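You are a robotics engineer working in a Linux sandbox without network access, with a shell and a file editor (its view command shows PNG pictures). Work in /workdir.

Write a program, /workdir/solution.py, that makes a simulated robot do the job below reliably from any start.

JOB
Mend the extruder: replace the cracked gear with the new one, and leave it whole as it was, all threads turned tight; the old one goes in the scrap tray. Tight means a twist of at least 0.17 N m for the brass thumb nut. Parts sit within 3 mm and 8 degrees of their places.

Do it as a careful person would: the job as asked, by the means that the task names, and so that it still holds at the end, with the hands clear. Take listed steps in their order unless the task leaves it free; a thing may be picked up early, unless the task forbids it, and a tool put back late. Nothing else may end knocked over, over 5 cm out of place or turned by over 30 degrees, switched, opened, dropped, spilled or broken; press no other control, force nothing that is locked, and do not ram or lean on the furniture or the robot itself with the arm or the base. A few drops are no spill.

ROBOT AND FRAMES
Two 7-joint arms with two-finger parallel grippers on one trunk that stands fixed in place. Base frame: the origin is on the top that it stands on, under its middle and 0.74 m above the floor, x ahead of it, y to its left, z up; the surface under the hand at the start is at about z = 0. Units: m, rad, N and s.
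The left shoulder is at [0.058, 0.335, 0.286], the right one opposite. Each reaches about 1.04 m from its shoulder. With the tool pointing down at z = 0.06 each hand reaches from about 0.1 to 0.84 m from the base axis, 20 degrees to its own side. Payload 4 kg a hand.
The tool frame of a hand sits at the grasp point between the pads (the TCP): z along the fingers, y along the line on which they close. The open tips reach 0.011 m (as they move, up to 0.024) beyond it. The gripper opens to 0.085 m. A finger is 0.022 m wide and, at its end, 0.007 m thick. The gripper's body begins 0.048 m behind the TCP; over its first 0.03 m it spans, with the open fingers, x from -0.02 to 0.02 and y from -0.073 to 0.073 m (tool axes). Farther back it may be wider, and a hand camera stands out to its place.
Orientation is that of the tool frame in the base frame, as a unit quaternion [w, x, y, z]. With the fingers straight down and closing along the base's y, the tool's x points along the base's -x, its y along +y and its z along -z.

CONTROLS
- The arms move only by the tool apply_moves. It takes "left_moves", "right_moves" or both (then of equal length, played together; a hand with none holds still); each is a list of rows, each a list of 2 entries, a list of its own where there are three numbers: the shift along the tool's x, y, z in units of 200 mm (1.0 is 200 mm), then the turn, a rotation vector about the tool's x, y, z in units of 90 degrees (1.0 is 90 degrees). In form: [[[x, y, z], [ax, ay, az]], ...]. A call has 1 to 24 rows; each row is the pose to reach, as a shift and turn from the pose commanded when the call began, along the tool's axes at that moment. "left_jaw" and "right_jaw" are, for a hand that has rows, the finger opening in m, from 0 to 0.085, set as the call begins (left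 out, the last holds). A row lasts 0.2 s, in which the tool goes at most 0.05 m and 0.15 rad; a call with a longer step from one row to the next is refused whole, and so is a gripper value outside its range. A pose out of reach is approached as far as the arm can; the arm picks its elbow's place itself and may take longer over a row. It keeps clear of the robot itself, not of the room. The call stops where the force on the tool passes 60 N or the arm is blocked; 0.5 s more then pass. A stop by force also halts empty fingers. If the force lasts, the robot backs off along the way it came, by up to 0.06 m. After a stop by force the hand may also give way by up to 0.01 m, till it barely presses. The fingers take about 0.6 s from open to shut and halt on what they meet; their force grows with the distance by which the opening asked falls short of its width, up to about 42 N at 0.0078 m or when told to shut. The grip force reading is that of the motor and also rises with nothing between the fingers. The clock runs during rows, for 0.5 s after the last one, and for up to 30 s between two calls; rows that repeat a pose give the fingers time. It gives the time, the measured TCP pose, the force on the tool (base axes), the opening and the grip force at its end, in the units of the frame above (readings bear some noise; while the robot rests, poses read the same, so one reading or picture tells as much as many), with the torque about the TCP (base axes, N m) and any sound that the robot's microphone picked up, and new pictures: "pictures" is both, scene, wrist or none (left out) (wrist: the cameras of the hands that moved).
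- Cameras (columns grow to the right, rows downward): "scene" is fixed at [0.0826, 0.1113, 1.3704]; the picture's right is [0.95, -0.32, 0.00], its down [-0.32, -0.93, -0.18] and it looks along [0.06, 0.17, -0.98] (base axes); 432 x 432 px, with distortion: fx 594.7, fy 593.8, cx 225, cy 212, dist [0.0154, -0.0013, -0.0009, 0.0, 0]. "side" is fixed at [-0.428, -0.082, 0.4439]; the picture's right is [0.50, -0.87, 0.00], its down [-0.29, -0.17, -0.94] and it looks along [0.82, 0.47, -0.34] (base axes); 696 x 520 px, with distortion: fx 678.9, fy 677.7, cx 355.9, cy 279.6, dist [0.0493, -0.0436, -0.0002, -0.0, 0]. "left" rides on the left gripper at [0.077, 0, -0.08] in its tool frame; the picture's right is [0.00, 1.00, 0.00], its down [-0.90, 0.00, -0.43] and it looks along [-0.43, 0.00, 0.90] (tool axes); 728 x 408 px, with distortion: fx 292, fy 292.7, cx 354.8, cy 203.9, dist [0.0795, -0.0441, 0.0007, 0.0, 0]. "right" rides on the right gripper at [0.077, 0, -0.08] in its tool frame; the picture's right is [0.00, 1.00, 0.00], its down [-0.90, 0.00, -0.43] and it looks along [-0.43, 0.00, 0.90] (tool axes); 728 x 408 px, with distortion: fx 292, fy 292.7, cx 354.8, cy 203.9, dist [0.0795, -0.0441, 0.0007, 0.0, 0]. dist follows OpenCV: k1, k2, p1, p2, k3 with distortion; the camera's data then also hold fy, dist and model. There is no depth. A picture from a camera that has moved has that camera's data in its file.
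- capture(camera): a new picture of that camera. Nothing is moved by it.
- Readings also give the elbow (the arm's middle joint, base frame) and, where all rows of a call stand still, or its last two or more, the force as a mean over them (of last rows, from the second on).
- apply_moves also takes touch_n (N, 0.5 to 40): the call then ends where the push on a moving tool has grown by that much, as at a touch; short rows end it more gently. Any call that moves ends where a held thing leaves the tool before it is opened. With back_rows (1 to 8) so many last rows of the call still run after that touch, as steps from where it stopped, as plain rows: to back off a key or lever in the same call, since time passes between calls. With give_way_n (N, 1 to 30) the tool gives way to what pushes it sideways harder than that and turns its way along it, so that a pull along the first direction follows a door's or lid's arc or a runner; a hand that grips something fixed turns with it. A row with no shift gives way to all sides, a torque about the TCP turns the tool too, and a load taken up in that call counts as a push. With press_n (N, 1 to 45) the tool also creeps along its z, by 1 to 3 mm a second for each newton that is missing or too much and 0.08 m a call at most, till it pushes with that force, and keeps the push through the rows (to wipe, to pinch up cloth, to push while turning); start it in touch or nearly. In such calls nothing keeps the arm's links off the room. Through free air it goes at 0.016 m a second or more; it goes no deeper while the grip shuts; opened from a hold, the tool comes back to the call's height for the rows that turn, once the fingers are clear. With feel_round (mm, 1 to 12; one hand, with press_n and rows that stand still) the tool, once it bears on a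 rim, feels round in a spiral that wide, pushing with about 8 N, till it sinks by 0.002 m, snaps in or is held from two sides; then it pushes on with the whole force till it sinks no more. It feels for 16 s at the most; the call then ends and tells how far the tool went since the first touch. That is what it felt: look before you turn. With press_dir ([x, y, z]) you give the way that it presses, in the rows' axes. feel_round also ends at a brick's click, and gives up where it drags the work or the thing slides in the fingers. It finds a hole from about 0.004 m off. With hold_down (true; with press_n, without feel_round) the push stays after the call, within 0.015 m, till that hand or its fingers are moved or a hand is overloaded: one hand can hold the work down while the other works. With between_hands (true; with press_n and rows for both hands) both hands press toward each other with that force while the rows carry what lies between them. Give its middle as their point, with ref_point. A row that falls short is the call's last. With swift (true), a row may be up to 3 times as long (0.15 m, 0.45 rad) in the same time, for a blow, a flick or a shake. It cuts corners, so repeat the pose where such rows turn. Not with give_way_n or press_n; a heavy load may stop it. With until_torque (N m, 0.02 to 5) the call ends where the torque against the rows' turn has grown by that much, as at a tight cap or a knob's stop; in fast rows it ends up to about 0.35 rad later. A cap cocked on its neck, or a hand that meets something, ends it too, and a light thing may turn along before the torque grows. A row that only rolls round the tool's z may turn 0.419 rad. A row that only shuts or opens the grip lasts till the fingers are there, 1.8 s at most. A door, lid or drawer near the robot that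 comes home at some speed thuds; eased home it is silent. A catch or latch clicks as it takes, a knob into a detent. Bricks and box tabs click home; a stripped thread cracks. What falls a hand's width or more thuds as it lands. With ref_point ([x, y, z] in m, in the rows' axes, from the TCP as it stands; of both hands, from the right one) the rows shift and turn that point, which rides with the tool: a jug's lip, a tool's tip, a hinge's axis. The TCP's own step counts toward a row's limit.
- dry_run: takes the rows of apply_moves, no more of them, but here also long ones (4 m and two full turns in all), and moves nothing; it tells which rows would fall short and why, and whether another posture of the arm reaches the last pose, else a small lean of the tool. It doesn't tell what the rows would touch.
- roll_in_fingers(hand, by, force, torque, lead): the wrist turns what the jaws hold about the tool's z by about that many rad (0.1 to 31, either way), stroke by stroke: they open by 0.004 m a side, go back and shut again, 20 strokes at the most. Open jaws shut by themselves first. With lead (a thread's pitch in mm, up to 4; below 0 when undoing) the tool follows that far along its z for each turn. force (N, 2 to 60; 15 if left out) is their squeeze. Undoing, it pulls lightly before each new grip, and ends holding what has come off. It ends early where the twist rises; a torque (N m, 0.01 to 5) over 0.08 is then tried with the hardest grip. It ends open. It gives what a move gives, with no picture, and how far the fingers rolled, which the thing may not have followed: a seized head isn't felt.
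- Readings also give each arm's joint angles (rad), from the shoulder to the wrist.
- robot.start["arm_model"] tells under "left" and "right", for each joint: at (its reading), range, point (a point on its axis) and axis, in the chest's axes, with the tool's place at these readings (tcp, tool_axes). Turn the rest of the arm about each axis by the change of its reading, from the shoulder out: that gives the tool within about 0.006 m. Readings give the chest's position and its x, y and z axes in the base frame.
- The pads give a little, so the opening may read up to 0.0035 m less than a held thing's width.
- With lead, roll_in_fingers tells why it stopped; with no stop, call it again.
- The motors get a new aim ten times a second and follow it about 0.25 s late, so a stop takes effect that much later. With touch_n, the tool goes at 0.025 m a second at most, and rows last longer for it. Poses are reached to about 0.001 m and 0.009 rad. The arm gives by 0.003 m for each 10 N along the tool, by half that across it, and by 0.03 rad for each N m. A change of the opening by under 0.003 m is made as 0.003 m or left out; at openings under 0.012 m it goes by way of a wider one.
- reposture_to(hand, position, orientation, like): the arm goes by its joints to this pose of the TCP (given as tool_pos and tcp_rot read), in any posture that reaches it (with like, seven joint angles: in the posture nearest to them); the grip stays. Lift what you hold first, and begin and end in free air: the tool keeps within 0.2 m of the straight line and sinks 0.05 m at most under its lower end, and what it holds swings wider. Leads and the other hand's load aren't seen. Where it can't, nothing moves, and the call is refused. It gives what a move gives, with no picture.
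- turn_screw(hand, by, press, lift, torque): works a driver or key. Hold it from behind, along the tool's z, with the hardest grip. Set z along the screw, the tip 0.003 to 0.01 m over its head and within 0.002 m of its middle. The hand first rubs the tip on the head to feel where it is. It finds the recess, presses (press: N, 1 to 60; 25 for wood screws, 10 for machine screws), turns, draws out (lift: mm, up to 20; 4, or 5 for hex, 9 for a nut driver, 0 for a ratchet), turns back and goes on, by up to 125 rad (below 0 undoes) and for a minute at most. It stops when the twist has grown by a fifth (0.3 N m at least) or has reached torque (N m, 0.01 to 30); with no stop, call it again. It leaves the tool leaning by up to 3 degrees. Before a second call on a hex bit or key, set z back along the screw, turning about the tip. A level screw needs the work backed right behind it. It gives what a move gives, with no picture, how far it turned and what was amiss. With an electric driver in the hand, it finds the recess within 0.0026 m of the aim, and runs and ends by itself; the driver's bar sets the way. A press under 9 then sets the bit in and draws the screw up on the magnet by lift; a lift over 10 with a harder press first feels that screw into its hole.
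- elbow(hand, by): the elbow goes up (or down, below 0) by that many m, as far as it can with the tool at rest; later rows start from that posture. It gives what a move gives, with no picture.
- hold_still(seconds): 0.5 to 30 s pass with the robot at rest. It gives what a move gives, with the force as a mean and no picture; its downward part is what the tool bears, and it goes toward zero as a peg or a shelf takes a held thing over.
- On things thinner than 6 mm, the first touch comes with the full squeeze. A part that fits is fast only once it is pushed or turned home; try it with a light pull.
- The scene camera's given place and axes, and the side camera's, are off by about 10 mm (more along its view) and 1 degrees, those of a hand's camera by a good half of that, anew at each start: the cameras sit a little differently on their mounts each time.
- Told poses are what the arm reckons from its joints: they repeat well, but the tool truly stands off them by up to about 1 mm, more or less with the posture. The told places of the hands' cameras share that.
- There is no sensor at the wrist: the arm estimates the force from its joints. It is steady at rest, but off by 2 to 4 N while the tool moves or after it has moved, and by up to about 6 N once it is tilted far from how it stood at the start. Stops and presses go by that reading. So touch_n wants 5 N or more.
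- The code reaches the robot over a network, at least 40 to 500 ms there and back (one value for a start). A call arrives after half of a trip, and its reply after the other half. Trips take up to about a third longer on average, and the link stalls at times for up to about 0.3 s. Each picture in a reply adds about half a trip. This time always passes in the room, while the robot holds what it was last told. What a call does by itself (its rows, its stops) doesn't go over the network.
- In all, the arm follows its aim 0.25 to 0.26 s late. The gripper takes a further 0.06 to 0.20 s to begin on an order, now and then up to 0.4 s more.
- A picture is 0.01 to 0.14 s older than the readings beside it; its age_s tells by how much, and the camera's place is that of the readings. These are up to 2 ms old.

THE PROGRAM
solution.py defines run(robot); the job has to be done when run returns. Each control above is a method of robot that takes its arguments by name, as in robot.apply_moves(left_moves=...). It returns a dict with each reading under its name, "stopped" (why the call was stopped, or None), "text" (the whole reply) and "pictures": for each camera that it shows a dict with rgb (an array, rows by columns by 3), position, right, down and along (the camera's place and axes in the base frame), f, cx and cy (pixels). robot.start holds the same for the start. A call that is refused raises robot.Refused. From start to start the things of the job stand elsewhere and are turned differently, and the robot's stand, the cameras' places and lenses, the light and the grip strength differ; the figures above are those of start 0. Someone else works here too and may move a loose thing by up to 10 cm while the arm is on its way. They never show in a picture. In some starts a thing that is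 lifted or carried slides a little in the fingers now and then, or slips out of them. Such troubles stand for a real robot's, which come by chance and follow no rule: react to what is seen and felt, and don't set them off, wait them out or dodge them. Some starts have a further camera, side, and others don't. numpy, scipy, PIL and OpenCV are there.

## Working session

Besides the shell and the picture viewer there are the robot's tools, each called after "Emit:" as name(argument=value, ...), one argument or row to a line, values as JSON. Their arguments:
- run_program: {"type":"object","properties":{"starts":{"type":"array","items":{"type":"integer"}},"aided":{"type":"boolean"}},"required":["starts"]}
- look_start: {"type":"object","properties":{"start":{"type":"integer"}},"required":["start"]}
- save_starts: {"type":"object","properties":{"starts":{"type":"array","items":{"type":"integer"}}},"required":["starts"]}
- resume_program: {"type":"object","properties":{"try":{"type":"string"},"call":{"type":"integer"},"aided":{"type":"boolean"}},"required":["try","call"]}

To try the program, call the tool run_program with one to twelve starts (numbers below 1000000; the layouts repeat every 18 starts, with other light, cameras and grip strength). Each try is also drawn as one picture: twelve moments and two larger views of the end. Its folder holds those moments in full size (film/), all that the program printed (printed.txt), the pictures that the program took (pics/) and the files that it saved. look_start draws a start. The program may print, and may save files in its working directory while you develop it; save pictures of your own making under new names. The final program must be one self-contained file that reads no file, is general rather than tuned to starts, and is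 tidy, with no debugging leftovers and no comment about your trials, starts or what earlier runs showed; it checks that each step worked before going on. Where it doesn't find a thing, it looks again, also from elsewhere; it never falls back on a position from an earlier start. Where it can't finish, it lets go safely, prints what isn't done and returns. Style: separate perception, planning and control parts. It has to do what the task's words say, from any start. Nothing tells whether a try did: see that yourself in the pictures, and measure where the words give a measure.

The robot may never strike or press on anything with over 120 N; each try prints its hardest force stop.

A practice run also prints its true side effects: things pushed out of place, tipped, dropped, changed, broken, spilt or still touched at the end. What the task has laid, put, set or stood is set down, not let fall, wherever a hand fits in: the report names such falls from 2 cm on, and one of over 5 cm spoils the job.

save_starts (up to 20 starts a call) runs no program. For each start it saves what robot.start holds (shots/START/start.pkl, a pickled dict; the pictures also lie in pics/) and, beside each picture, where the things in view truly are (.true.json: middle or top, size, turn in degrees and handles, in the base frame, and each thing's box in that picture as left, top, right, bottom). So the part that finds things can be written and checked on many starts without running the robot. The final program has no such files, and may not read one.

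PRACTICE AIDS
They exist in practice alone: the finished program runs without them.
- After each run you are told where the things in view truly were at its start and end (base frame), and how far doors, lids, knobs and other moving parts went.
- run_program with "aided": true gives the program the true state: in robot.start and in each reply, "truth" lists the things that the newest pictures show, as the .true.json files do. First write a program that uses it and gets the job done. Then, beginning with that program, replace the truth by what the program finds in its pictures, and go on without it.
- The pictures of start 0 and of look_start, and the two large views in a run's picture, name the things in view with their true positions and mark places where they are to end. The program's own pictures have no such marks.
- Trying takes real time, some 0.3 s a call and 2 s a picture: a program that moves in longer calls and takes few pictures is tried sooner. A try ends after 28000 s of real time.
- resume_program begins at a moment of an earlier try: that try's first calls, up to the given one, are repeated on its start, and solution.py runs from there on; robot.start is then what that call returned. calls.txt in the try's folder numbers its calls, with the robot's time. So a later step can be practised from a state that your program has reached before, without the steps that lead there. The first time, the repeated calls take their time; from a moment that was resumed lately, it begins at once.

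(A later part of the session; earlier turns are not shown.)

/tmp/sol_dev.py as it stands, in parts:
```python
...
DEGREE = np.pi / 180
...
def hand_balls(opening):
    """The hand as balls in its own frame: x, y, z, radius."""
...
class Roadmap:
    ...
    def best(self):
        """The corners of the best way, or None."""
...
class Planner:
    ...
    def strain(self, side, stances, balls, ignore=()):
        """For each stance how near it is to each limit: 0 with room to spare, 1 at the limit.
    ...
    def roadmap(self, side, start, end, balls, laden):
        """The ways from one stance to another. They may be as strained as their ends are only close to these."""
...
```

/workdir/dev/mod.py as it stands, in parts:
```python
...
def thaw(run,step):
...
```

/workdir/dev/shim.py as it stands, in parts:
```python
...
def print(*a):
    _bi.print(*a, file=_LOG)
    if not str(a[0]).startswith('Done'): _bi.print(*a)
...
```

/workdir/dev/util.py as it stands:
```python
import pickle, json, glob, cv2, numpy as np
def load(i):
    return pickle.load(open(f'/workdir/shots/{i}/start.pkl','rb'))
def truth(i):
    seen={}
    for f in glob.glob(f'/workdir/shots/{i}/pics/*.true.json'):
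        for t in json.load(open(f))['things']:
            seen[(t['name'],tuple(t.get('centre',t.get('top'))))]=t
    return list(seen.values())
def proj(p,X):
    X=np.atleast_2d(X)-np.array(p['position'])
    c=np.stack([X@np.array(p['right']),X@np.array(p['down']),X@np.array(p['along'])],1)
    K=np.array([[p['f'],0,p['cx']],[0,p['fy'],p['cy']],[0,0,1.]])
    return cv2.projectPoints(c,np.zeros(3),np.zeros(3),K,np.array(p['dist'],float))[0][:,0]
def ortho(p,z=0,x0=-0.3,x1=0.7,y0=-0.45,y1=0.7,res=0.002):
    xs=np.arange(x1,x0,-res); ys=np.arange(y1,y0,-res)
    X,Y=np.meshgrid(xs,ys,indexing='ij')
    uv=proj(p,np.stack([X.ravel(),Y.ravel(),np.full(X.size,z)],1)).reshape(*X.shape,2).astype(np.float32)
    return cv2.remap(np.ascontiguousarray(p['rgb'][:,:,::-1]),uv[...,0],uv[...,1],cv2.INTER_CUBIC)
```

```bash
cd /workdir/dev && python lg.py 033_start7 228 310 | cut -c1-260
```

```text
#229 t545.0 r go<travel<hover n9 j0.035 p[0.114 0.0743 0.1386] y-17.6 l1.1 o0.0356 g0 F[-1.9, -0.8, -0.5] q7 -1.62 e0.02
#230 t547.8 r go<travel<hover n9 j0.035 p[ 0.1517 -0.0271 0.0999] y43.6 l15.2 o0.0356 g0 F[-1.2, -1.0, 0.8] q7 -0.40 e-0.03
 search thumb nut reach 0.035 score 1.00 [ 0.1465 -0.0296 0. ]
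 locate thumb nut 0.73 [ 0.1466 -0.0296 0. ] ERR [ 0.6 -0.6 -0. ] yaw -0.0 
#232 t549.9 r go<grasp<fetch n2 p[ 0.1493 -0.0263 0.0557] y43.9 l15.0 o0.0356 g0 F[-1.4, -3.0, -0.1] q7 -0.42 e-0.03
#233 t552.0 r descend<close_on<grasp n6 p[ 0.1506 -0.0263 0.0298] y43.8 l15.1 o0.0356 g0 F[-2.1, 0.2, 2.2] q7 -0.40 e-0.03
#234 t553.6 r set_jaw<close_on<grasp n1 j0.0 p[ 0.1503 -0.0262 0.0299] y43.6 l15.3 o0.0236 g43 F[-1.4, 0.3, 1.5] q7 -0.41 e-0.03
 take_measured thumb nut 0.80 moved [-0.4 -0.7 0. ] in hand [ 2.3 0.2 30.4] ERR [ 0.3 -0.4 0. ] yaw 0.0 (true tilt 1)
#236 t555.8 r go<fetch<fetch_for n2 p[ 0.1508 -0.0263 0.0704] y43.6 l15.0 o0.0000 g34 F[-3.2, -1.1, -1.3] q7 -0.42 e-0.03 STOP row 2: the held thing left the tool
 TROUBLE Dropped the thumb nut slipped out of the fingers
#237 t557.0 r set_jaw<empty_hands<recover n1 j0.0 p[ 0.1508 -0.0263 0.0703] y43.6 l15.0 o0.0000 g35 F[-3.2, -1.0, -1.3] q7 -0.42 e-0.03
#238 t558.9 r ease_up<empty_hands<recover n5 {'touch_n': 13} p[ 0.1508 -0.0265 0.0905] y43.5 l14.9 o0.0000 g34 F[-1.7, -1.6, -0.8] q7 -0.41 e-0.03
#240 t562.4 r go<travel<travel_to_any n8 p[0.1459 0.0219 0.2003] y-16.2 l-0.0 o0.0000 g34 F[-1.7, -0.6, 0.5] q7 -1.58 e0.00
 search thumb nut reach 0.25 score 1.00 [ 0.1698 -0.0054 0. ]
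 search thumb nut reach 0.11 score 0.10 [0.1258 0.1303 0.038 ]
#243 t565.8 r go<travel<travel_to_any n2 p[ 0.1574 -0.0003 0.1298] y-18.8 l-0.0 o0.0000 g34 F[-0.9, 0.8, 0.7] q7 -1.56 e0.00
#246 t570.6 r go<travel<travel_to_any n12 p[ 0.1668 -0.0195 0.1295] y71.3 l-0.3 o0.0000 g35 F[0.3, -1.6, 0.4] q7 -0.17 e-0.04
#249 t575.3 r go<travel<travel_to_any n12 p[ 0.1851 -0.0104 0.1302] y160.8 l-0.0 o0.0000 g35 F[-1.2, -0.7, 0.0] q7 1.17 e-0.10
#250 t576.8 elbow tuck_elbow<go<travel n0 {'hand': 'right', 'by': 0.3} p[ 0.1852 -0.0102 0.1297] y160.7 l-0.2 o0.0000 g34 F[-2.3, -0.6, -0.2] q7 1.28 e-0.07
 posture thumb nut 0.97 [244, 247, 251] [ 0.1692 -0.0053 0.007 ] tilt 180 low 0.0
#252 t584.0 elbow tuck_elbow<retire<ready n0 {'hand': 'right', 'by': 0.3} p[ 0.1853 -0.0102 0.1299] y160.7 l-0.2 o0.0000 g35 F[-1.5, -0.3, -0.4] q7 1.44 e-0.04
#254 t587.2 r go<retire<ready n9 p[0.3746 0.024 0.3448] y160.8 l-0.2 o0.0000 g34 F[-0.1, -1.3, 0.6] q7 1.89 e-0.03
#256 t602.9 l go<travel<approach n13 j0.035 p[0.1791 0.6549 0.3443] y97.1 l24.7 o0.0352 g0 F[-1.2, 1.3, 1.1] q7 -0.28 e-0.02
#257 t607.2 l go<travel<approach n13 j0.035 p[0.205 0.4337 0.3493] y-2.6 l28.4 o0.0352 g0 F[-0.4, 0.9, 0.5] q7 0.35 e0.01
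#258 t610.5 l go<travel<approach n12 j0.035 p[0.2125 0.2368 0.2866] y-24.7 l30.0 o0.0352 g0 F[-1.8, 0.6, 0.3] q7 -0.21 e0.06
#259 t613.9 l go<travel<approach n12 j0.035 p[0.1882 0.0286 0.1036] y62.5 l30.0 o0.0352 g0 F[-0.7, 1.0, 0.9] q7 -1.08 e0.12
#260 t616.1 elbow tuck_elbow<go<travel n0 {'hand': 'left', 'by': 0.3} p[0.1886 0.0284 0.1038] y62.4 l30.0 o0.0352 g0 F[-1.2, 0.3, 0.6] q7 -0.74 e0.06
#261 t619.6 l go<travel<approach n12 j0.035 p[0.1856 0.0074 0.1391] y-12.7 l2.9 o0.0352 g0 F[-1.0, 0.8, -0.4] q7 -0.96 e0.02
#262 t622.9 l go<travel<approach n12 j0.035 p[ 0.1709 -0.0093 0.0988] y-71.4 l30.1 o0.0352 g0 F[-0.2, 0.1, 0.3] q7 -0.20 e0.07
#263 t626.9 l descend<close_on<pinch n15 p[ 0.171 -0.0097 0.0282] y-72.5 l30.0 o0.0352 g0 F[-0.1, -1.0, 1.7] q7 -0.21 e0.07
#264 t628.6 l set_jaw<close_on<pinch n1 j0.0 p[ 0.171 -0.0098 0.0284] y-72.5 l30.0 o0.0236 g43 F[-0.1, -1.0, 2.1] q7 -0.21 e0.07
#265 t630.3 l ease_up<pinch<recover n15 {'touch_n': 13} p[ 0.1712 -0.0102 0.0506] y-72.3 l30.0 o0.0000 g32 F[-1.7, 0.1, -1.8] q7 -0.20 e0.07 STOP row 5 (left hand): the held thing left the tool
 TROUBLE Dropped the thumb nut slipped out of the fingers
#266 t631.4 l set_jaw<empty_hands<recover n1 j0.0 p[ 0.1712 -0.0102 0.0505] y-72.5 l30.0 o0.0000 g31 F[-1.8, 0.3, -1.9] q7 -0.20 e0.07
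#267 t633.4 l ease_up<empty_hands<recover n5 {'touch_n': 13} p[ 0.1714 -0.01 0.0702] y-72.5 l30.0 o0.0000 g31 F[-1.0, -1.0, -2.2] q7 -0.20 e0.07
#269 t648.1 l go<retire<ready n11 p[ 0.1711 -0.0102 0.0702] y0.0 l-0.3 o0.0000 g32 F[-0.7, 0.2, 0.5] q7 -1.21 e-0.00
#270 t651.4 l go<retire<ready n11 p[0.2523 0.2465 0.2738] y0.0 l19.9 o0.0000 g31 F[-0.9, -0.2, -1.1] q7 -0.22 e0.00
#271 t654.6 l go<retire<ready n11 p[0.2795 0.5883 0.386 ] y-5.4 l27.9 o0.0000 g32 F[-1.3, -1.2, -1.1] q7 0.88 e-0.04
#272 t657.7 l go<retire<ready n11 p[0.0616 0.811 0.3399] y-0.2 l-0.6 o0.0000 g31 F[0.5, 0.0, 0.7] q7 1.78 e-0.06
#274 t661.4 r go<travel<travel_to_any n10 p[ 0.1836 -0.0112 0.1999] y161.2 l0.1 o0.0000 g35 F[-0.4, -1.3, -0.7] q7 1.50 e-0.03
 search thumb nut reach 0.25 score 1.00 [ 0.1687 -0.0064 0. ]
 search thumb nut reach 0.11 score 0.14 [0.1395 0.1022 0.038 ]
#277 t665.0 r go<travel<travel_to_any n2 p[ 0.1813 -0.0107 0.1299] y161.6 l0.1 o0.0000 g35 F[-1.8, -0.5, -0.5] q7 1.44 e-0.04
#280 t669.7 r go<travel<travel_to_any n12 p[ 0.1622 -0.0198 0.1308] y71.8 l-0.1 o0.0000 g34 F[-0.8, -0.9, -0.9] q7 0.03 e-0.00
#283 t674.4 r go<travel<travel_to_any n12 p[ 0.1527 -0.0006 0.1296] y-17.9 l-0.1 o0.0000 g34 F[-1.5, -0.9, 0.5] q7 -1.36 e0.04
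 posture thumb nut 0.98 [278, 281, 284] [ 0.1691 -0.0058 0.007 ] tilt 178 low -0.4 ERR [ 1.1 -0.8 0. ] yaw -0.0 (true tilt 180)
#286 t683.9 r go<retire<ready n11 p[0.3762 0.022 0.345 ] y0.0 l0.2 o0.0000 g34 F[-1.0, -0.9, 0.6] q7 -0.67 e0.05
#288 t706.1 l go<travel<approach n11 j0.035 p[0.1822 0.4994 0.3354] y-1.7 l29.9 o0.0348 g0 F[-0.6, 1.4, 0.2] q7 0.57 e-0.00
#289 t709.3 l go<travel<approach n11 j0.035 p[0.1277 0.1888 0.1981] y-19.1 l30.2 o0.0348 g0 F[0.7, 0.5, -0.1] q7 -0.35 e0.02
#290 t712.6 l go<travel<approach n11 j0.035 p[ 0.1725 -0.0105 0.0997] y-56.9 l29.5 o0.0348 g0 F[-0.9, 0.2, 0.1] q7 -0.35 e0.07
#291 t714.0 elbow tuck_elbow<go<travel n0 {'hand': 'left', 'by': 0.3} p[ 0.1724 -0.01 0.1002] y-56.9 l29.5 o0.0348 g0 F[-0.6, 0.4, 0.5] q7 -0.28 e0.05
#292 t718.0 l descend<close_on<pinch n15 p[ 0.1726 -0.0099 0.0284] y-56.8 l30.1 o0.0348 g0 F[-1.1, -0.1, 1.5] q7 -0.27 e0.05
#293 t719.1 l set_jaw<close_on<pinch n1 j0.0 p[ 0.1724 -0.0102 0.0288] y-56.8 l30.0 o0.0244 g43 F[-1.0, 0.1, 1.5] q7 -0.28 e0.05
#294 t723.0 l ease_up<pinch<recover n15 {'touch_n': 13} p[ 0.1725 -0.0097 0.0995] y-56.8 l30.0 o0.0244 g43 F[-1.7, -0.8, -2.6] q7 -0.28 e0.05
#296 t727.3 l go<travel<set_down n11 p[0.1859 0.0263 0.0723] y-2.2 l-9.3 o0.0244 g43 F[-1.4, -1.1, 0.1] q7 -1.32 e-0.03
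#297 t730.9 l go<travel<set_down n10 p[0.1992 0.1111 0.0646] y66.3 l-44.8 o0.0244 g42 F[-2.0, -0.3, -0.3] q7 -2.48 e-0.12
#298 t732.6 elbow tuck_elbow<go<travel n0 {'hand': 'left', 'by': 0.3} p[0.1994 0.1113 0.0643] y66.2 l-45.0 o0.0244 g43 F[-1.6, 0.3, -0.4] q7 -2.66 e-0.07
#299 t735.6 l descend<set_down<lay_aside n10 p[0.1997 0.1114 0.0256] y66.6 l-45.1 o0.0244 g43 F[-1.9, 0.2, 1.4] q7 -2.68 e-0.07 STOP row 10 (left hand): touch
#300 t737.0 l descend<set_down<lay_aside n2 p[0.1998 0.1114 0.0256] y66.6 l-45.1 o0.0244 g43 F[-1.2, 0.1, 1.6] q7 -2.68 e-0.07 STOP row 2 (left hand): touch
#301 t738.3 l set_jaw<release<set_down n1 j0.0354 p[0.1998 0.1114 0.0255] y66.6 l-45.1 o0.0352 g0 F[-1.3, 0.2, 1.0] q7 -2.68 e-0.07
#302 t739.6 l go<set_down<lay_aside n2 p[0.1994 0.1117 0.095 ] y66.5 l-44.9 o0.0352 g0 F[-1.6, 0.2, -2.1] q7 -2.64 e-0.07
#303 t741.5 elbow tuck_elbow<retire<ready n0 {'hand': 'left', 'by': 0.3} p[0.1999 0.1122 0.095 ] y66.6 l-45.1 o0.0352 g0 F[-1.6, 1.4, 0.4] q7 -2.76 e-0.04
 TROUBLE Blocked the left hand has no way there
 TROUBLE Blocked the left hand has no way there
 TROUBLE Blocked the left hand has no way there
 TROUBLE Blocked the left hand has no way there
 TROUBLE Blocked the left hand has no way there
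 TROUBLE Blocked the left hand has no way there
 TROUBLE Blocked the left hand has no way there
 TROUBLE Blocked the left hand has no way there
 TROUBLE Blocked the left hand has no way there
 TROUBLE Blocked the left hand has no way there
 TROUBLE Blocked the left hand has no way there
 TROUBLE Blocked the left hand has no way there
 TROUBLE Trouble the thumb nut could not be stood up again
VERDICT LOST thumb nut from 236 0.97/t180/z0 0.98/t178/z-0
Stopped while tightening the second nut: the thumb nut could not be stood up again.
#304 t772.7 l set_jaw<stand_down n1 j0.0352 p[0.1998 0.1122 0.0949] y66.6 l-45.1 o0.0352 g0 F[-1.7, 1.4, 0.4] q7 -2.76 e-0.04
#305 t773.9 l go<stand_down n1 p[0.1997 0.1122 0.1254] y66.5 l-44.9 o0.0352 g0 F[-2.2, 0.4, -1.5] q7 -2.73 e-0.03
 TROUBLE Blocked the left hand has no way there
The left hand stays where it is: the left hand has no way there.
Not done: tightening the second nut, tightening the first nut.
real 1714 s, cpu 321 s, calls 305, pictures 38
```

```bash
cd /workdir/dev && cat t30.py; cat mod.py; cat t8.py; python t8.py 033_start7
```

```text
from mod import *
import re
def travels(run):
    """(step, side, start, end) of the travels in a log"""
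    step=0; last={}; out=[]; cur=None
    for l in open('/workdir/runs/%s/log.txt'%run):
        if l.startswith('==='): step=int(l.split()[2])
        m=re.match(r'#(\d+) t\S+ ([lr]) (\S+) .*p\[(.*?)\] y(\S+) l(\S+) o(\S+) g(\d+).* q7 (\S+)',l)
        if not m: 
            if 'capture' in l and cur: out.append(cur); cur=None
            continue
        side={'l':'left','r':'right'}[m.group(2)]; p=np.array(m.group(4).split(),float); y=float(m.group(5))*DEGREE; ln=float(m.group(6))*DEGREE
        sh=np.array([.06,.33 if side=='left' else -.33,0]); w=p+0.31*np.sin(ln)*heading(y); near=bearing(w-sh)+float(m.group(9))*(1 if side=='right' else -1)
        st=np.r_[p,near+wrap(y-near),ln]
        if re.match(r'go<(travel|retire)',m.group(3)) and side in last:
            if cur and cur[2]!=side: out.append(cur); cur=None
            cur=[int(m.group(1)),step,side,cur[3] if cur else last[side],st,float(m.group(7)),int(m.group(8))>20]
        elif cur: out.append(cur); cur=None
        last[side]=st
    return out
if __name__=='__main__':
  run=sys.argv[1]; S={}
  for n,step,side,a,b,op,laden in travels(run)[int(sys.argv[2]):int(sys.argv[3])]:
    step=max(step,1)
    if step not in S: S[step]=thaw(run,step)
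    pl=S[step].planner; pl.limbs={'left':[],'right':[]}; balls=hand_balls(op)
    t=time.time(); rm=pl.roadmap(side,a,b,balls,laden); R=rm.best(); t=time.time()-t
    if R is None: print(n,side,'NONE %.1fs'%t,a.round(2),b.round(2),pl.strain(side,np.array([a,b]),balls).round(1).tolist()); continue
    tr_=np.vstack([between(p,q,.01,.1) for p,q in zip([a]+R,R)])
    print(n,side[0],'%.1fs'%t,rm.examined.sum(),pl.strain(side,tr_,balls).max(0).round(1),' '.join('(%d %d %d y%d)'%(*(c[:3]*100).round(),c[3]/DEGREE) for c in [a]+R))
import glob,sys,types,pickle,json,time
sys.path.insert(0,'/workdir/dev')
from util import load,truth
src=''.join(open(f).read() for f in sorted(glob.glob('/workdir/src/p*.py')))
import os
open('/tmp/sol_dev%d'%os.getpid(),'w').write(src); os.replace('/tmp/sol_dev%d'%os.getpid(),'/tmp/sol_dev.py')
sys.path.insert(0,'/tmp'); sys.dont_write_bytecode=True
from sol_dev import *
import sol_dev
STARTS=[0,1,2,3,4,5,6,7,8,9,10,11,12,13,14,16,17]
def tr(i):
    T={}
    for t in truth(i):
        if t['name']=='tray': T.setdefault('scrap tray',dict(centre=t['top'],yaw=t['yaw']))
        else: T[t['name']]=t
    return T
CAM_IN_TOOL=Frame(np.array([0.077,0,-0.08]),np.array([[0,1,0],[-0.903,0,-0.429],[-0.429,0,0.903]]).T)
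def hand_of(pic):
    axes=Rotation.from_matrix(np.array([pic['right'],pic['down'],pic['along']],float).T).as_matrix()
    return Frame(np.array(pic['position']),axes).carry(CAM_IN_TOOL.inverse())
def draw(view,items,scale=2,crop=None):
    im=cv2.resize(np.clip(view.rgb,0,255).astype(np.uint8)[:,:,::-1],None,fx=scale,fy=scale,interpolation=cv2.INTER_CUBIC)
    m=cv2.resize(view.clear,None,fx=scale,fy=scale,interpolation=cv2.INTER_NEAREST)
    cs,_=cv2.findContours(1-m,cv2.RETR_LIST,cv2.CHAIN_APPROX_SIMPLE); cv2.drawContours(im,cs,-1,(0,255,0),1)
    for part,frame in items:
        for u in view.project(frame.outward(part.rims[:,:3])):
            cv2.circle(im,tuple(np.round((u+.5)*scale-.5).astype(int).tolist()),1,(255,0,0),-1)
    if crop: im=im[int(crop[1]*scale):int(crop[3]*scale),int(crop[0]*scale):int(crop[2]*scale)]
    return im
def sheet(ims,cols,name='m1'):
    ims=list(ims)
    while len(ims)%cols: ims.append(np.zeros_like(ims[0]))
    cv2.imwrite('/workdir/pics/%s.png'%name,np.vstack([np.hstack(ims[i:i+cols]) for i in range(0,len(ims),cols)]))
def saved(run,n):
    d=pickle.load(open('/workdir/runs/%s/v%03d.pkl'%(run,int(n)),'rb')); cam=Camera(); cam.mount=d['mount']; cam.wood=d['wood']; cam.calibrated=d['calibrated']
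    v=View(d['picture'],cam,Frame(*d['hand']),d['opening']); return v,d
import gzip
np.set_printoptions(precision=4,suppress=True,linewidth=200)
def thaw(run,step):
    parts={p.name:p for p in (NUT,GEAR,NEW_GEAR,OLD_GEAR,BRIDGE,EXTRUDER,TRAY,LEAFLET)}; made={}
    def go(f):
        if f[0]=='part': return parts[f[1]]
        if f[0]=='ref': return made[f[1]]
        if f[0]=='obj':
            cls=getattr(sol_dev,f[1]); o=made[f[2]]=cls() if cls is Space else object.__new__(cls)
            for k,v in f[3].items(): o.__dict__[k]=go(v)
            return o
        if f[0]=='list': return [go(v) for v in f[1]]
        if f[0]=='dict': return {k:go(v) for k,v in f[1].items()}
        return f[1]
    return go(pickle.load(gzip.open('/workdir/runs/%s/state%d.gz'%(run,step))))
def wire(view,part,frame,size=200):
    c=view.project(frame.outward(part.middle)); h=int(part.radius*1.7/view.pixel_size(frame.origin))+4; k=size/(2*h)
    M=np.float32([[k,0,size/2-k*c[0]],[0,k,size/2-k*c[1]]]); im=cv2.warpAffine(np.clip(view.rgb,0,255).astype(np.uint8)[:,:,::-1],M,(size,size),flags=cv2.INTER_CUBIC)
    hh=frame.inward(view.eye.origin)[2]
    for s in part.solids:
        for pts,col in ((s.corners,(255,0,0)),(s.mouths[int(hh>s.top)].reshape(-1,3),(0,0,255))):
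            for u in view.project(frame.outward(pts)): cv2.circle(im,tuple(np.round((u-c)*k+size/2).astype(int).tolist()),1,col,-1)
    return im
from mod import *
run=sys.argv[1]; d=pickle.load(open('/workdir/runs/%s/space.pkl'%run,'rb'))
P=Planner({'left':np.array([.06,.33,.286]),'right':np.array([.06,-.33,.286])})
P.space.air=np.unpackbits(d['air'])[:np.prod(Space.SHAPE)].reshape(Space.SHAPE).astype(bool); P.space.bare=d['bare']; P.space.refresh(P.body)
ims=[]
for k in (0,5,10,15,20,25):
    im=np.zeros(Space.SHAPE[:2]+(3,),np.uint8); im[P.space.depth[:,:,k]>0]=(120,120,120); im[P.space.depth[:,:,k]>0.04]=(200,200,200)
    if k==0: im[P.space.bare]=(120,170,220)
    im=cv2.resize(im[::-1,::-1],None,fx=3,fy=3,interpolation=cv2.INTER_NEAREST)
    for n,o,y,w in d['things']:
        c=(o-Space.LOW)/0.01; cv2.circle(im,(int((Space.SHAPE[1]-c[1]-.5)*3),int((Space.SHAPE[0]-c[0]-.5)*3)),3,(0,0,255),-1)
    ims.append(im)
sheet(ims,3)
```

View /workdir/runs/033_start7/film.png

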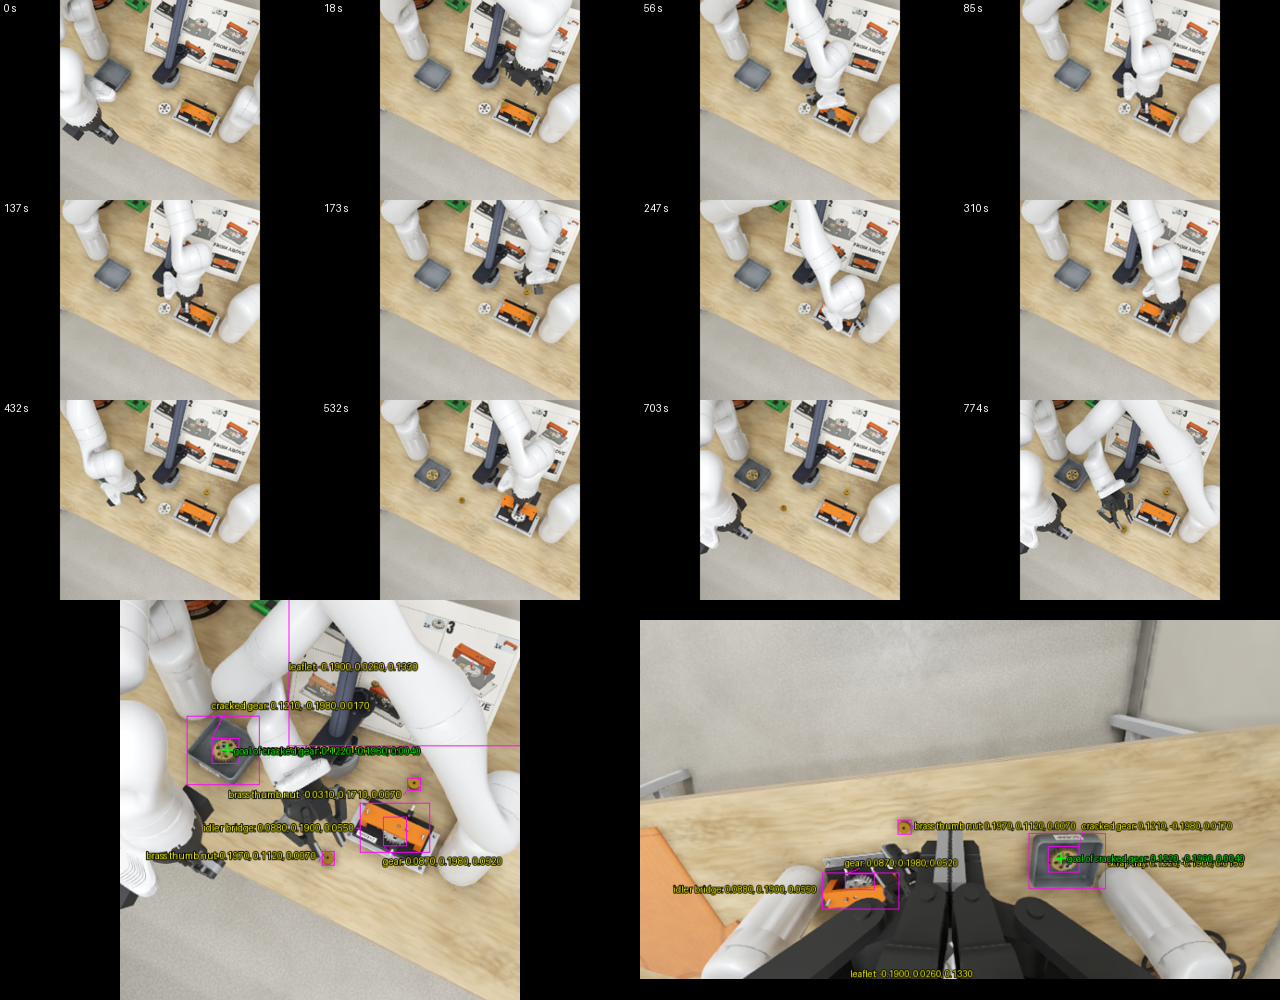

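```bash
cd /workdir/dev && cat > t33.py <<'E'
from mod import *
R=thaw('033_start7',8); pl=R.planner; pl.limbs={'left':[],'right':[]}
arm=R.arms['left']; print(arm.rest)
for yaw in (66.6,66.6-360):
    a=np.array([0.1999,0.1122,0.095,yaw*DEGREE,-45*DEGREE]); rest=arm.rest.copy(); rest[3]+=np.clip(a[3]-rest[3],-np.pi,0)
    balls=hand_balls(0.035)
    print(pl.strain('left',np.array([a,rest]),balls).round(2), rest)
    t=time.time(); rm=pl.roadmap('left',a,rest,balls,False); r=rm.best(); print(time.time()-t,len(rm.points),rm.examined.sum(),r)
E
python t33.py
```

```text
[0.0601 0.8102 0.34   3.1416 0.    ]
[[0.   0.   0.24 0.   0.  ]
 [0.   0.   0.   0.   0.54]] [0.0601 0.8102 0.34   1.1624 0.    ]
16.672855854034424 317 22817 None
[[0.   0.   1.76 0.   0.  ]
 [0.   0.   0.   0.   0.54]] [0.0601 0.8102 0.34   0.     0.    ]
1.7860078811645508 309 3009 [array([ 0.1493,  0.0919,  0.2706, -3.3629, -0.7854]), array([ 0.2782,  0.7486,  0.3934, -0.6666, -0.6751]), array([0.0601, 0.8102, 0.34  , 0.    , 0.    ])]
```

```bash
cd /workdir/dev && python lg.py 033_start12 245 280 | cut -c1-220; python lg.py 033_start16 140 165 | cut -c1-200; grep -n "posture" ../runs/033_start16/log.txt; python lg.py 033_start3 | grep -n -i "tray\|discard" | cut -c1-200
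```

```text
 take_measured new gear 0.62 moved [ 0.5 -0.6 0. ] in hand [-0.5 -0. 38.5] ERR [ 0.6 -0.9 0. ] yaw -0.7 
#246 t483.5 r go<fetch<fetch_for n1 p[ 0.2192 -0.0619 0.0792] y134.1 l0.0 o0.0140 g44 F[-0.2, -1.3, -0.4] q7 1.12 e-0.03
#248 t486.6 r go<travel<put_on n11 p[0.079 0.1783 0.1384] y162.8 l-0.1 o0.0140 g45 F[1.1, -2.6, -0.5] q7 1.12 e-0.06
 in hand new gear 0.55 change [-0.5 -0.2 -0.1] tilt 0.4 ERR [ 0.4 -0.4 -0.2] yaw -0.0 
#250 t487.8 r go<put_on<fit_new_gear n1 p[0.0792 0.1783 0.1162] y162.8 l-0.2 o0.0140 g45 F[0.5, -2.3, 1.4] q7 1.11 e-0.06
#251 t490.1 r descend<put_on<fit_new_gear n9 p[0.0788 0.1777 0.0863] y162.9 l-0.5 o0.0140 g45 F[-0.6, -2.4, 1.3] q7 1.10 e-0.06 STOP row 9: touch
#252 t491.2 r descend<put_on<fit_new_gear n3 p[0.079 0.1778 0.0862] y162.8 l-0.5 o0.0140 g45 F[-0.3, -2.7, 0.8] q7 1.10 e-0.06 STOP row 2: touch
#253 t492.9 r press<mesh<put_on n5 {'press_n': 5} p[0.0788 0.1779 0.0862] y160.3 l-0.4 o0.0140 g45 F[1.1, -4.2, 4.2] q7 1.06 e-0.06
#254 t494.5 r press<mesh<put_on n5 {'press_n': 5} p[0.0787 0.1779 0.0861] y157.4 l-0.4 o0.0140 g45 F[1.0, -3.8, 4.9] q7 1.02 e-0.06
#255 t496.1 r press<mesh<put_on n5 {'press_n': 5} p[0.0788 0.178 0.0861] y154.0 l-0.4 o0.0140 g45 F[-0.3, -4.0, 3.6] q7 0.97 e-0.05
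#256 t497.7 r press<mesh<put_on n5 {'press_n': 5} p[0.0787 0.178 0.086 ] y150.9 l-0.6 o0.0137 g45 F[0.2, -3.0, 3.4] q7 0.93 e-0.05
#257 t499.4 r press<mesh<put_on n5 {'press_n': 5} p[0.0785 0.178 0.0858] y148.2 l-0.3 o0.0137 g45 F[1.2, -3.3, 4.7] q7 0.88 e-0.05
#258 t501.0 r press<mesh<put_on n5 {'press_n': 5} p[0.0789 0.1781 0.0808] y144.7 l-0.2 o0.0133 g45 F[0.2, -1.0, -0.3] q7 0.83 e-0.04
#259 t502.6 r press<mesh<put_on n5 {'press_n': 5} p[0.0791 0.1782 0.0767] y144.7 l-0.2 o0.0133 g45 F[-0.1, -2.4, 5.9] q7 0.83 e-0.05
#260 t504.1 r set_jaw<release<put_on n1 j0.025 p[0.0791 0.1781 0.0766] y144.7 l-0.2 o0.0252 g0 F[0.0, -0.7, -0.1] q7 0.83 e-0.04
#261 t505.3 r go<put_on<fit_new_gear n3 p[0.0799 0.1779 0.1049] y162.9 l-0.4 o0.0252 g0 F[0.5, -0.2, -1.7] q7 1.10 e-0.06
 sits_at new gear 0.29 moved [-0.5 0.2 0. ] in hand [ 0.4 -0.7 65.9] ERR [-0. 0.1 -0. ] yaw -27.3 
#264 t507.4 r go<travel<travel_to_any n3 p[0.0944 0.1773 0.2002] y178.1 l0.1 o0.0252 g0 F[0.0, -0.8, -0.3] q7 1.38 e-0.07
 search new gear reach 0.25 score 0.20 [0.0199 0.1577 0. ]
 search new gear reach 0.11 score 0.95 [0.0838 0.1777 0.038 ]
#267 t509.8 r go<travel<travel_to_any n2 p[0.096 0.1771 0.1583] y177.4 l-0.1 o0.0252 g0 F[-0.3, -1.2, 0.1] q7 1.36 e-0.07
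#268 t511.1 elbow tuck_elbow<go<travel n0 {'hand': 'right', 'by': 0.3} p[0.0962 0.1776 0.1584] y177.4 l-0.1 o0.0252 g0 F[0.2, -1.9, -0.8] q7 1.46 e-0.04
#271 t514.8 r go<travel<travel_to_any n13 p[0.0813 0.1628 0.1587] y87.6 l0.0 o0.0252 g0 F[0.7, -1.2, 0.7] q7 0.10 e0.02
#274 t518.4 r go<travel<travel_to_any n12 p[0.066 0.1783 0.159 ] y-2.5 l0.0 o0.0252 g0 F[0.5, -1.3, 0.6] q7 -1.28 e0.08
#275 t519.6 elbow tuck_elbow<go<travel n0 {'hand': 'right', 'by': 0.3} p[0.0663 0.1784 0.159 ] y-2.4 l0.0 o0.0252 g0 F[-0.6, -1.4, 1.0] q7 -1.34 e0.07
 posture new gear 0.25 [269, 272, 276] [0.0797 0.1777 0.051 ] tilt 3 low 36.7 ERR [ 0.7 -0.3 -1. ] yaw 0.0 
#278 t531.3 r go<travel<travel_to_any n2 p[0.0644 0.1777 0.2003] y-2.4 l0.0 o0.0252 g0 F[-0.4, -1.4, -0.2] q7 -1.37 e0.06
 search new gear reach 0.25 score 0.36 [0.1066 0.2492 0. ]
 search new gear reach 0.11 score 0.69 [0.072 0.2076 0.038 ]
#140 t303.0 r descend<close_on<grasp n6 p[0.0823 0.1577 0.08 ] y133.2 l-29.9 o0.0245 g0 F[1.2, 1.9, 1.9] q7 1.87 e-0.06
#141 t304.4 r set_jaw<close_on<grasp n1 j0.0 p[0.0824 0.1576 0.0801] y133.3 l-30.3 o0.0140 g44 F[2.0, 0.2, 1.6] q7 1.89 e-0.07
 take_measured cracked gear 0.64 moved [-0.1 -0.1 0. ] in hand [-12.3 -0.1 40.4] ERR [-0.3 0.8 0. ] yaw -0.2 
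#143 t306.2 r ease_up<lift_off<take_off n12 {'touch_n': 13} p[0.0824 0.157 0.1039] y133.2 l-30.4 o0.0000 g35 F[1.3, 1.9, -0.8] q7 1.84 e-0.05 STOP row 5: the held thing left the tool
 TROUBLE Dropped the cracked gear slipped out of the fingers
#144 t307.1 r set_jaw<empty_hands<recover n1 j0.0 p[0.0823 0.1571 0.1036] y133.3 l-30.3 o0.0000 g35 F[1.2, 1.9, -0.8] q7 1.84 e-0.05
#145 t308.9 r ease_up<empty_hands<recover n5 {'touch_n': 13} p[0.0824 0.1574 0.1242] y133.3 l-30.5 o0.0000 g35 F[2.0, 2.2, -0.2] q7 1.78 e-0.04
#147 t311.8 r go<travel<travel_to_any n7 p[0.0912 0.1642 0.1999] y178.3 l0.3 o0.0000 g35 F[1.7, 0.8, 0.4] q7 1.61 e-0.00
 search cracked gear reach 0.25 score 0.36 [0.2042 0.2715 0. ]
 search cracked gear reach 0.11 score 0.97 [0.0794 0.1645 0.038 ]
 search cracked gear reach 0.07 score 0.37 [0.2529 0.4368 0. ]
#150 t314.4 r go<travel<travel_to_any n2 p[0.0921 0.1637 0.1583] y177.8 l-0.2 o0.0000 g35 F[0.1, 2.0, 1.2] q7 1.61 e-0.01
#153 t318.1 r go<travel<travel_to_any n12 p[0.0764 0.1492 0.1588] y87.9 l-0.3 o0.0000 g36 F[1.2, -0.7, 1.6] q7 0.24 e0.05
#156 t322.0 r go<travel<travel_to_any n12 p[0.0623 0.1649 0.1584] y-1.7 l-0.2 o0.0000 g35 F[1.1, 1.2, 1.1] q7 -1.14 e0.12
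#157 t323.9 elbow tuck_elbow<go<travel n0 {'hand': 'right', 'by': 0.3} p[0.0622 0.1652 0.1588] y-1.6 l-0.2 o0.0000 g35 F[2.0, 1.5, 1.6] q7 -1.45 e0.03
 posture cracked gear 0.26 [151, 154, 158] [0.0781 0.1645 0.051 ] tilt 32 low 25.5 ERR [ 2.1 0.5 -1. ] yaw 3.9 
#160 t336.9 r go<travel<travel_to_any n2 p[0.0609 0.1645 0.2004] y-1.6 l-0.2 o0.0000 g36 F[1.6, 0.3, -0.1] q7 -1.47 e0.03
 search cracked gear reach 0.25 score 0.34 [0.11 0.1168 0. ]
 search cracked gear reach 0.11 score 0.50 [0.1078 0.1463 0.038 ]
 search cracked gear reach 0.07 score 0.12 [0.2879 0.533 0. ]
#163 t340.1 r go<travel<travel_to_any n4 p[0.1781 0.2518 0.1558] y-11.4 l0.3 o0.0000 g35 F[0.2, 1.4, 0.9] q7 -1.42 e0.04
76:#37 dry try_out<reach_nut<take_off | right hand would fall short: row 19 (row 19: the arm would meet the other arm; short by 0.0 m and 0.087 rad; no clear posture reaches the last pose from here; it does with the tool turned by [0.105, 0.244, 0.0] rad about the base 
207:   posture cracked gear 0.26 [151, 154, 158] [0.0781 0.1645 0.051 ] tilt 32 low 25.5 ERR [ 2.1  0.5 -1. ] yaw 3.9 (true tilt 0)
220:   posture cracked gear 0.06 [164, 167, 171] [0.111  0.2115 0.0865] tilt 115 low 63.0 ERR [35.  47.5 34.5] yaw 24.6 (true tilt 0)
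232:   posture cracked gear 0.23 [177, 180, 183] [0.0786 0.1638 0.0515] tilt 32 low 26.0 ERR [ 2.6 -0.2 -0.5] yaw 1.7 (true tilt 0)
245:   posture cracked gear 0.03 [189, 192, 196] [0.2027 0.2633 0.0295] tilt 92 low 2.1 ERR [126.7  99.3 -22.5] yaw 13.3 (true tilt 0)
259:   posture cracked gear 0.26 [203, 206, 210] [0.0788 0.1646 0.051 ] tilt 30 low 26.1 ERR [ 2.8  0.6 -1. ] yaw -0.8 (true tilt 0)
271:   posture cracked gear 0.14 [216, 219, 222] [0.08   0.1573 0.0385] tilt 151 low 23.8 ERR [  4.   -6.7 -13.5] yaw 5.6 (true tilt 0)
285:   posture cracked gear 0.03 [229, 232, 236] [0.2455 0.1704 0.0305] tilt 83 low 1.7 ERR [169.5   6.4 -21.5] yaw -9.2 (true tilt 0)
301:   posture cracked gear 0.27 [245, 248, 252] [0.0779 0.1636 0.053 ] tilt 26 low 29.3 ERR [ 1.9 -0.4  1. ] yaw -0.1 (true tilt 0)
316:   posture cracked gear 0.02 [258, 262, 267] [0.1119 0.3192 0.0255] tilt 80 low -3.7 ERR [ 35.9 155.2 -26.5] yaw 7.2 (true tilt 0)
362:   posture cracked gear 0.63 [314, 317, 321] [0.3474 0.2305 0.013 ] tilt 0 low 0.0 ERR [-0.6 -0.5  0. ] yaw -0.0 (true tilt 0)
427:   posture cracked gear 0.59 [367, 370, 374] [0.3479 0.2307 0.013 ] tilt 0 low 0.0 ERR [0.9 0.7 0. ] yaw 1.0 (true tilt 0)
61: search scrap tray reach 0.7 score 1.00 [0.1808 0.448 0. ] ERR [ 9.8 3. -0. ] yaw 85.6 
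62: search scrap tray reach 0.7 score 1.00 [0.1808 0.4473 0. ] ERR [9.8 2.3 0. ] yaw -1.3 
63: search scrap tray reach 0.7 score 1.00 [0.1802 0.4481 0. ] ERR [9.2 3.1 0. ] yaw -1.3 
136: search scrap tray reach 0.13 score 0.52 [0.1814 0.4354 0. ] ERR [10.4 -9.6 -0. ] yaw 2.0 
138:#165 t379.1 r descend<set_down<discard n11 p[0.1913 0.4254 0.0461] y-54.2 l29.5 o0.0141 g42 F[0.4, 0.5, 1.7] q7 -1.82 e0.01 STOP row 11: touch
140:#167 t381.8 r go<set_down<discard n2 p[0.1911 0.4242 0.1163] y-54.3 l29.0 o0.0248 g0 F[-0.8, 0.0, -0.9] q7 -1.91 e0.01
142: search scrap tray reach 0.13 score 0.75 [0.181 0.4358 0. ] ERR [10. -9.2 0. ] yaw -8.3 
```

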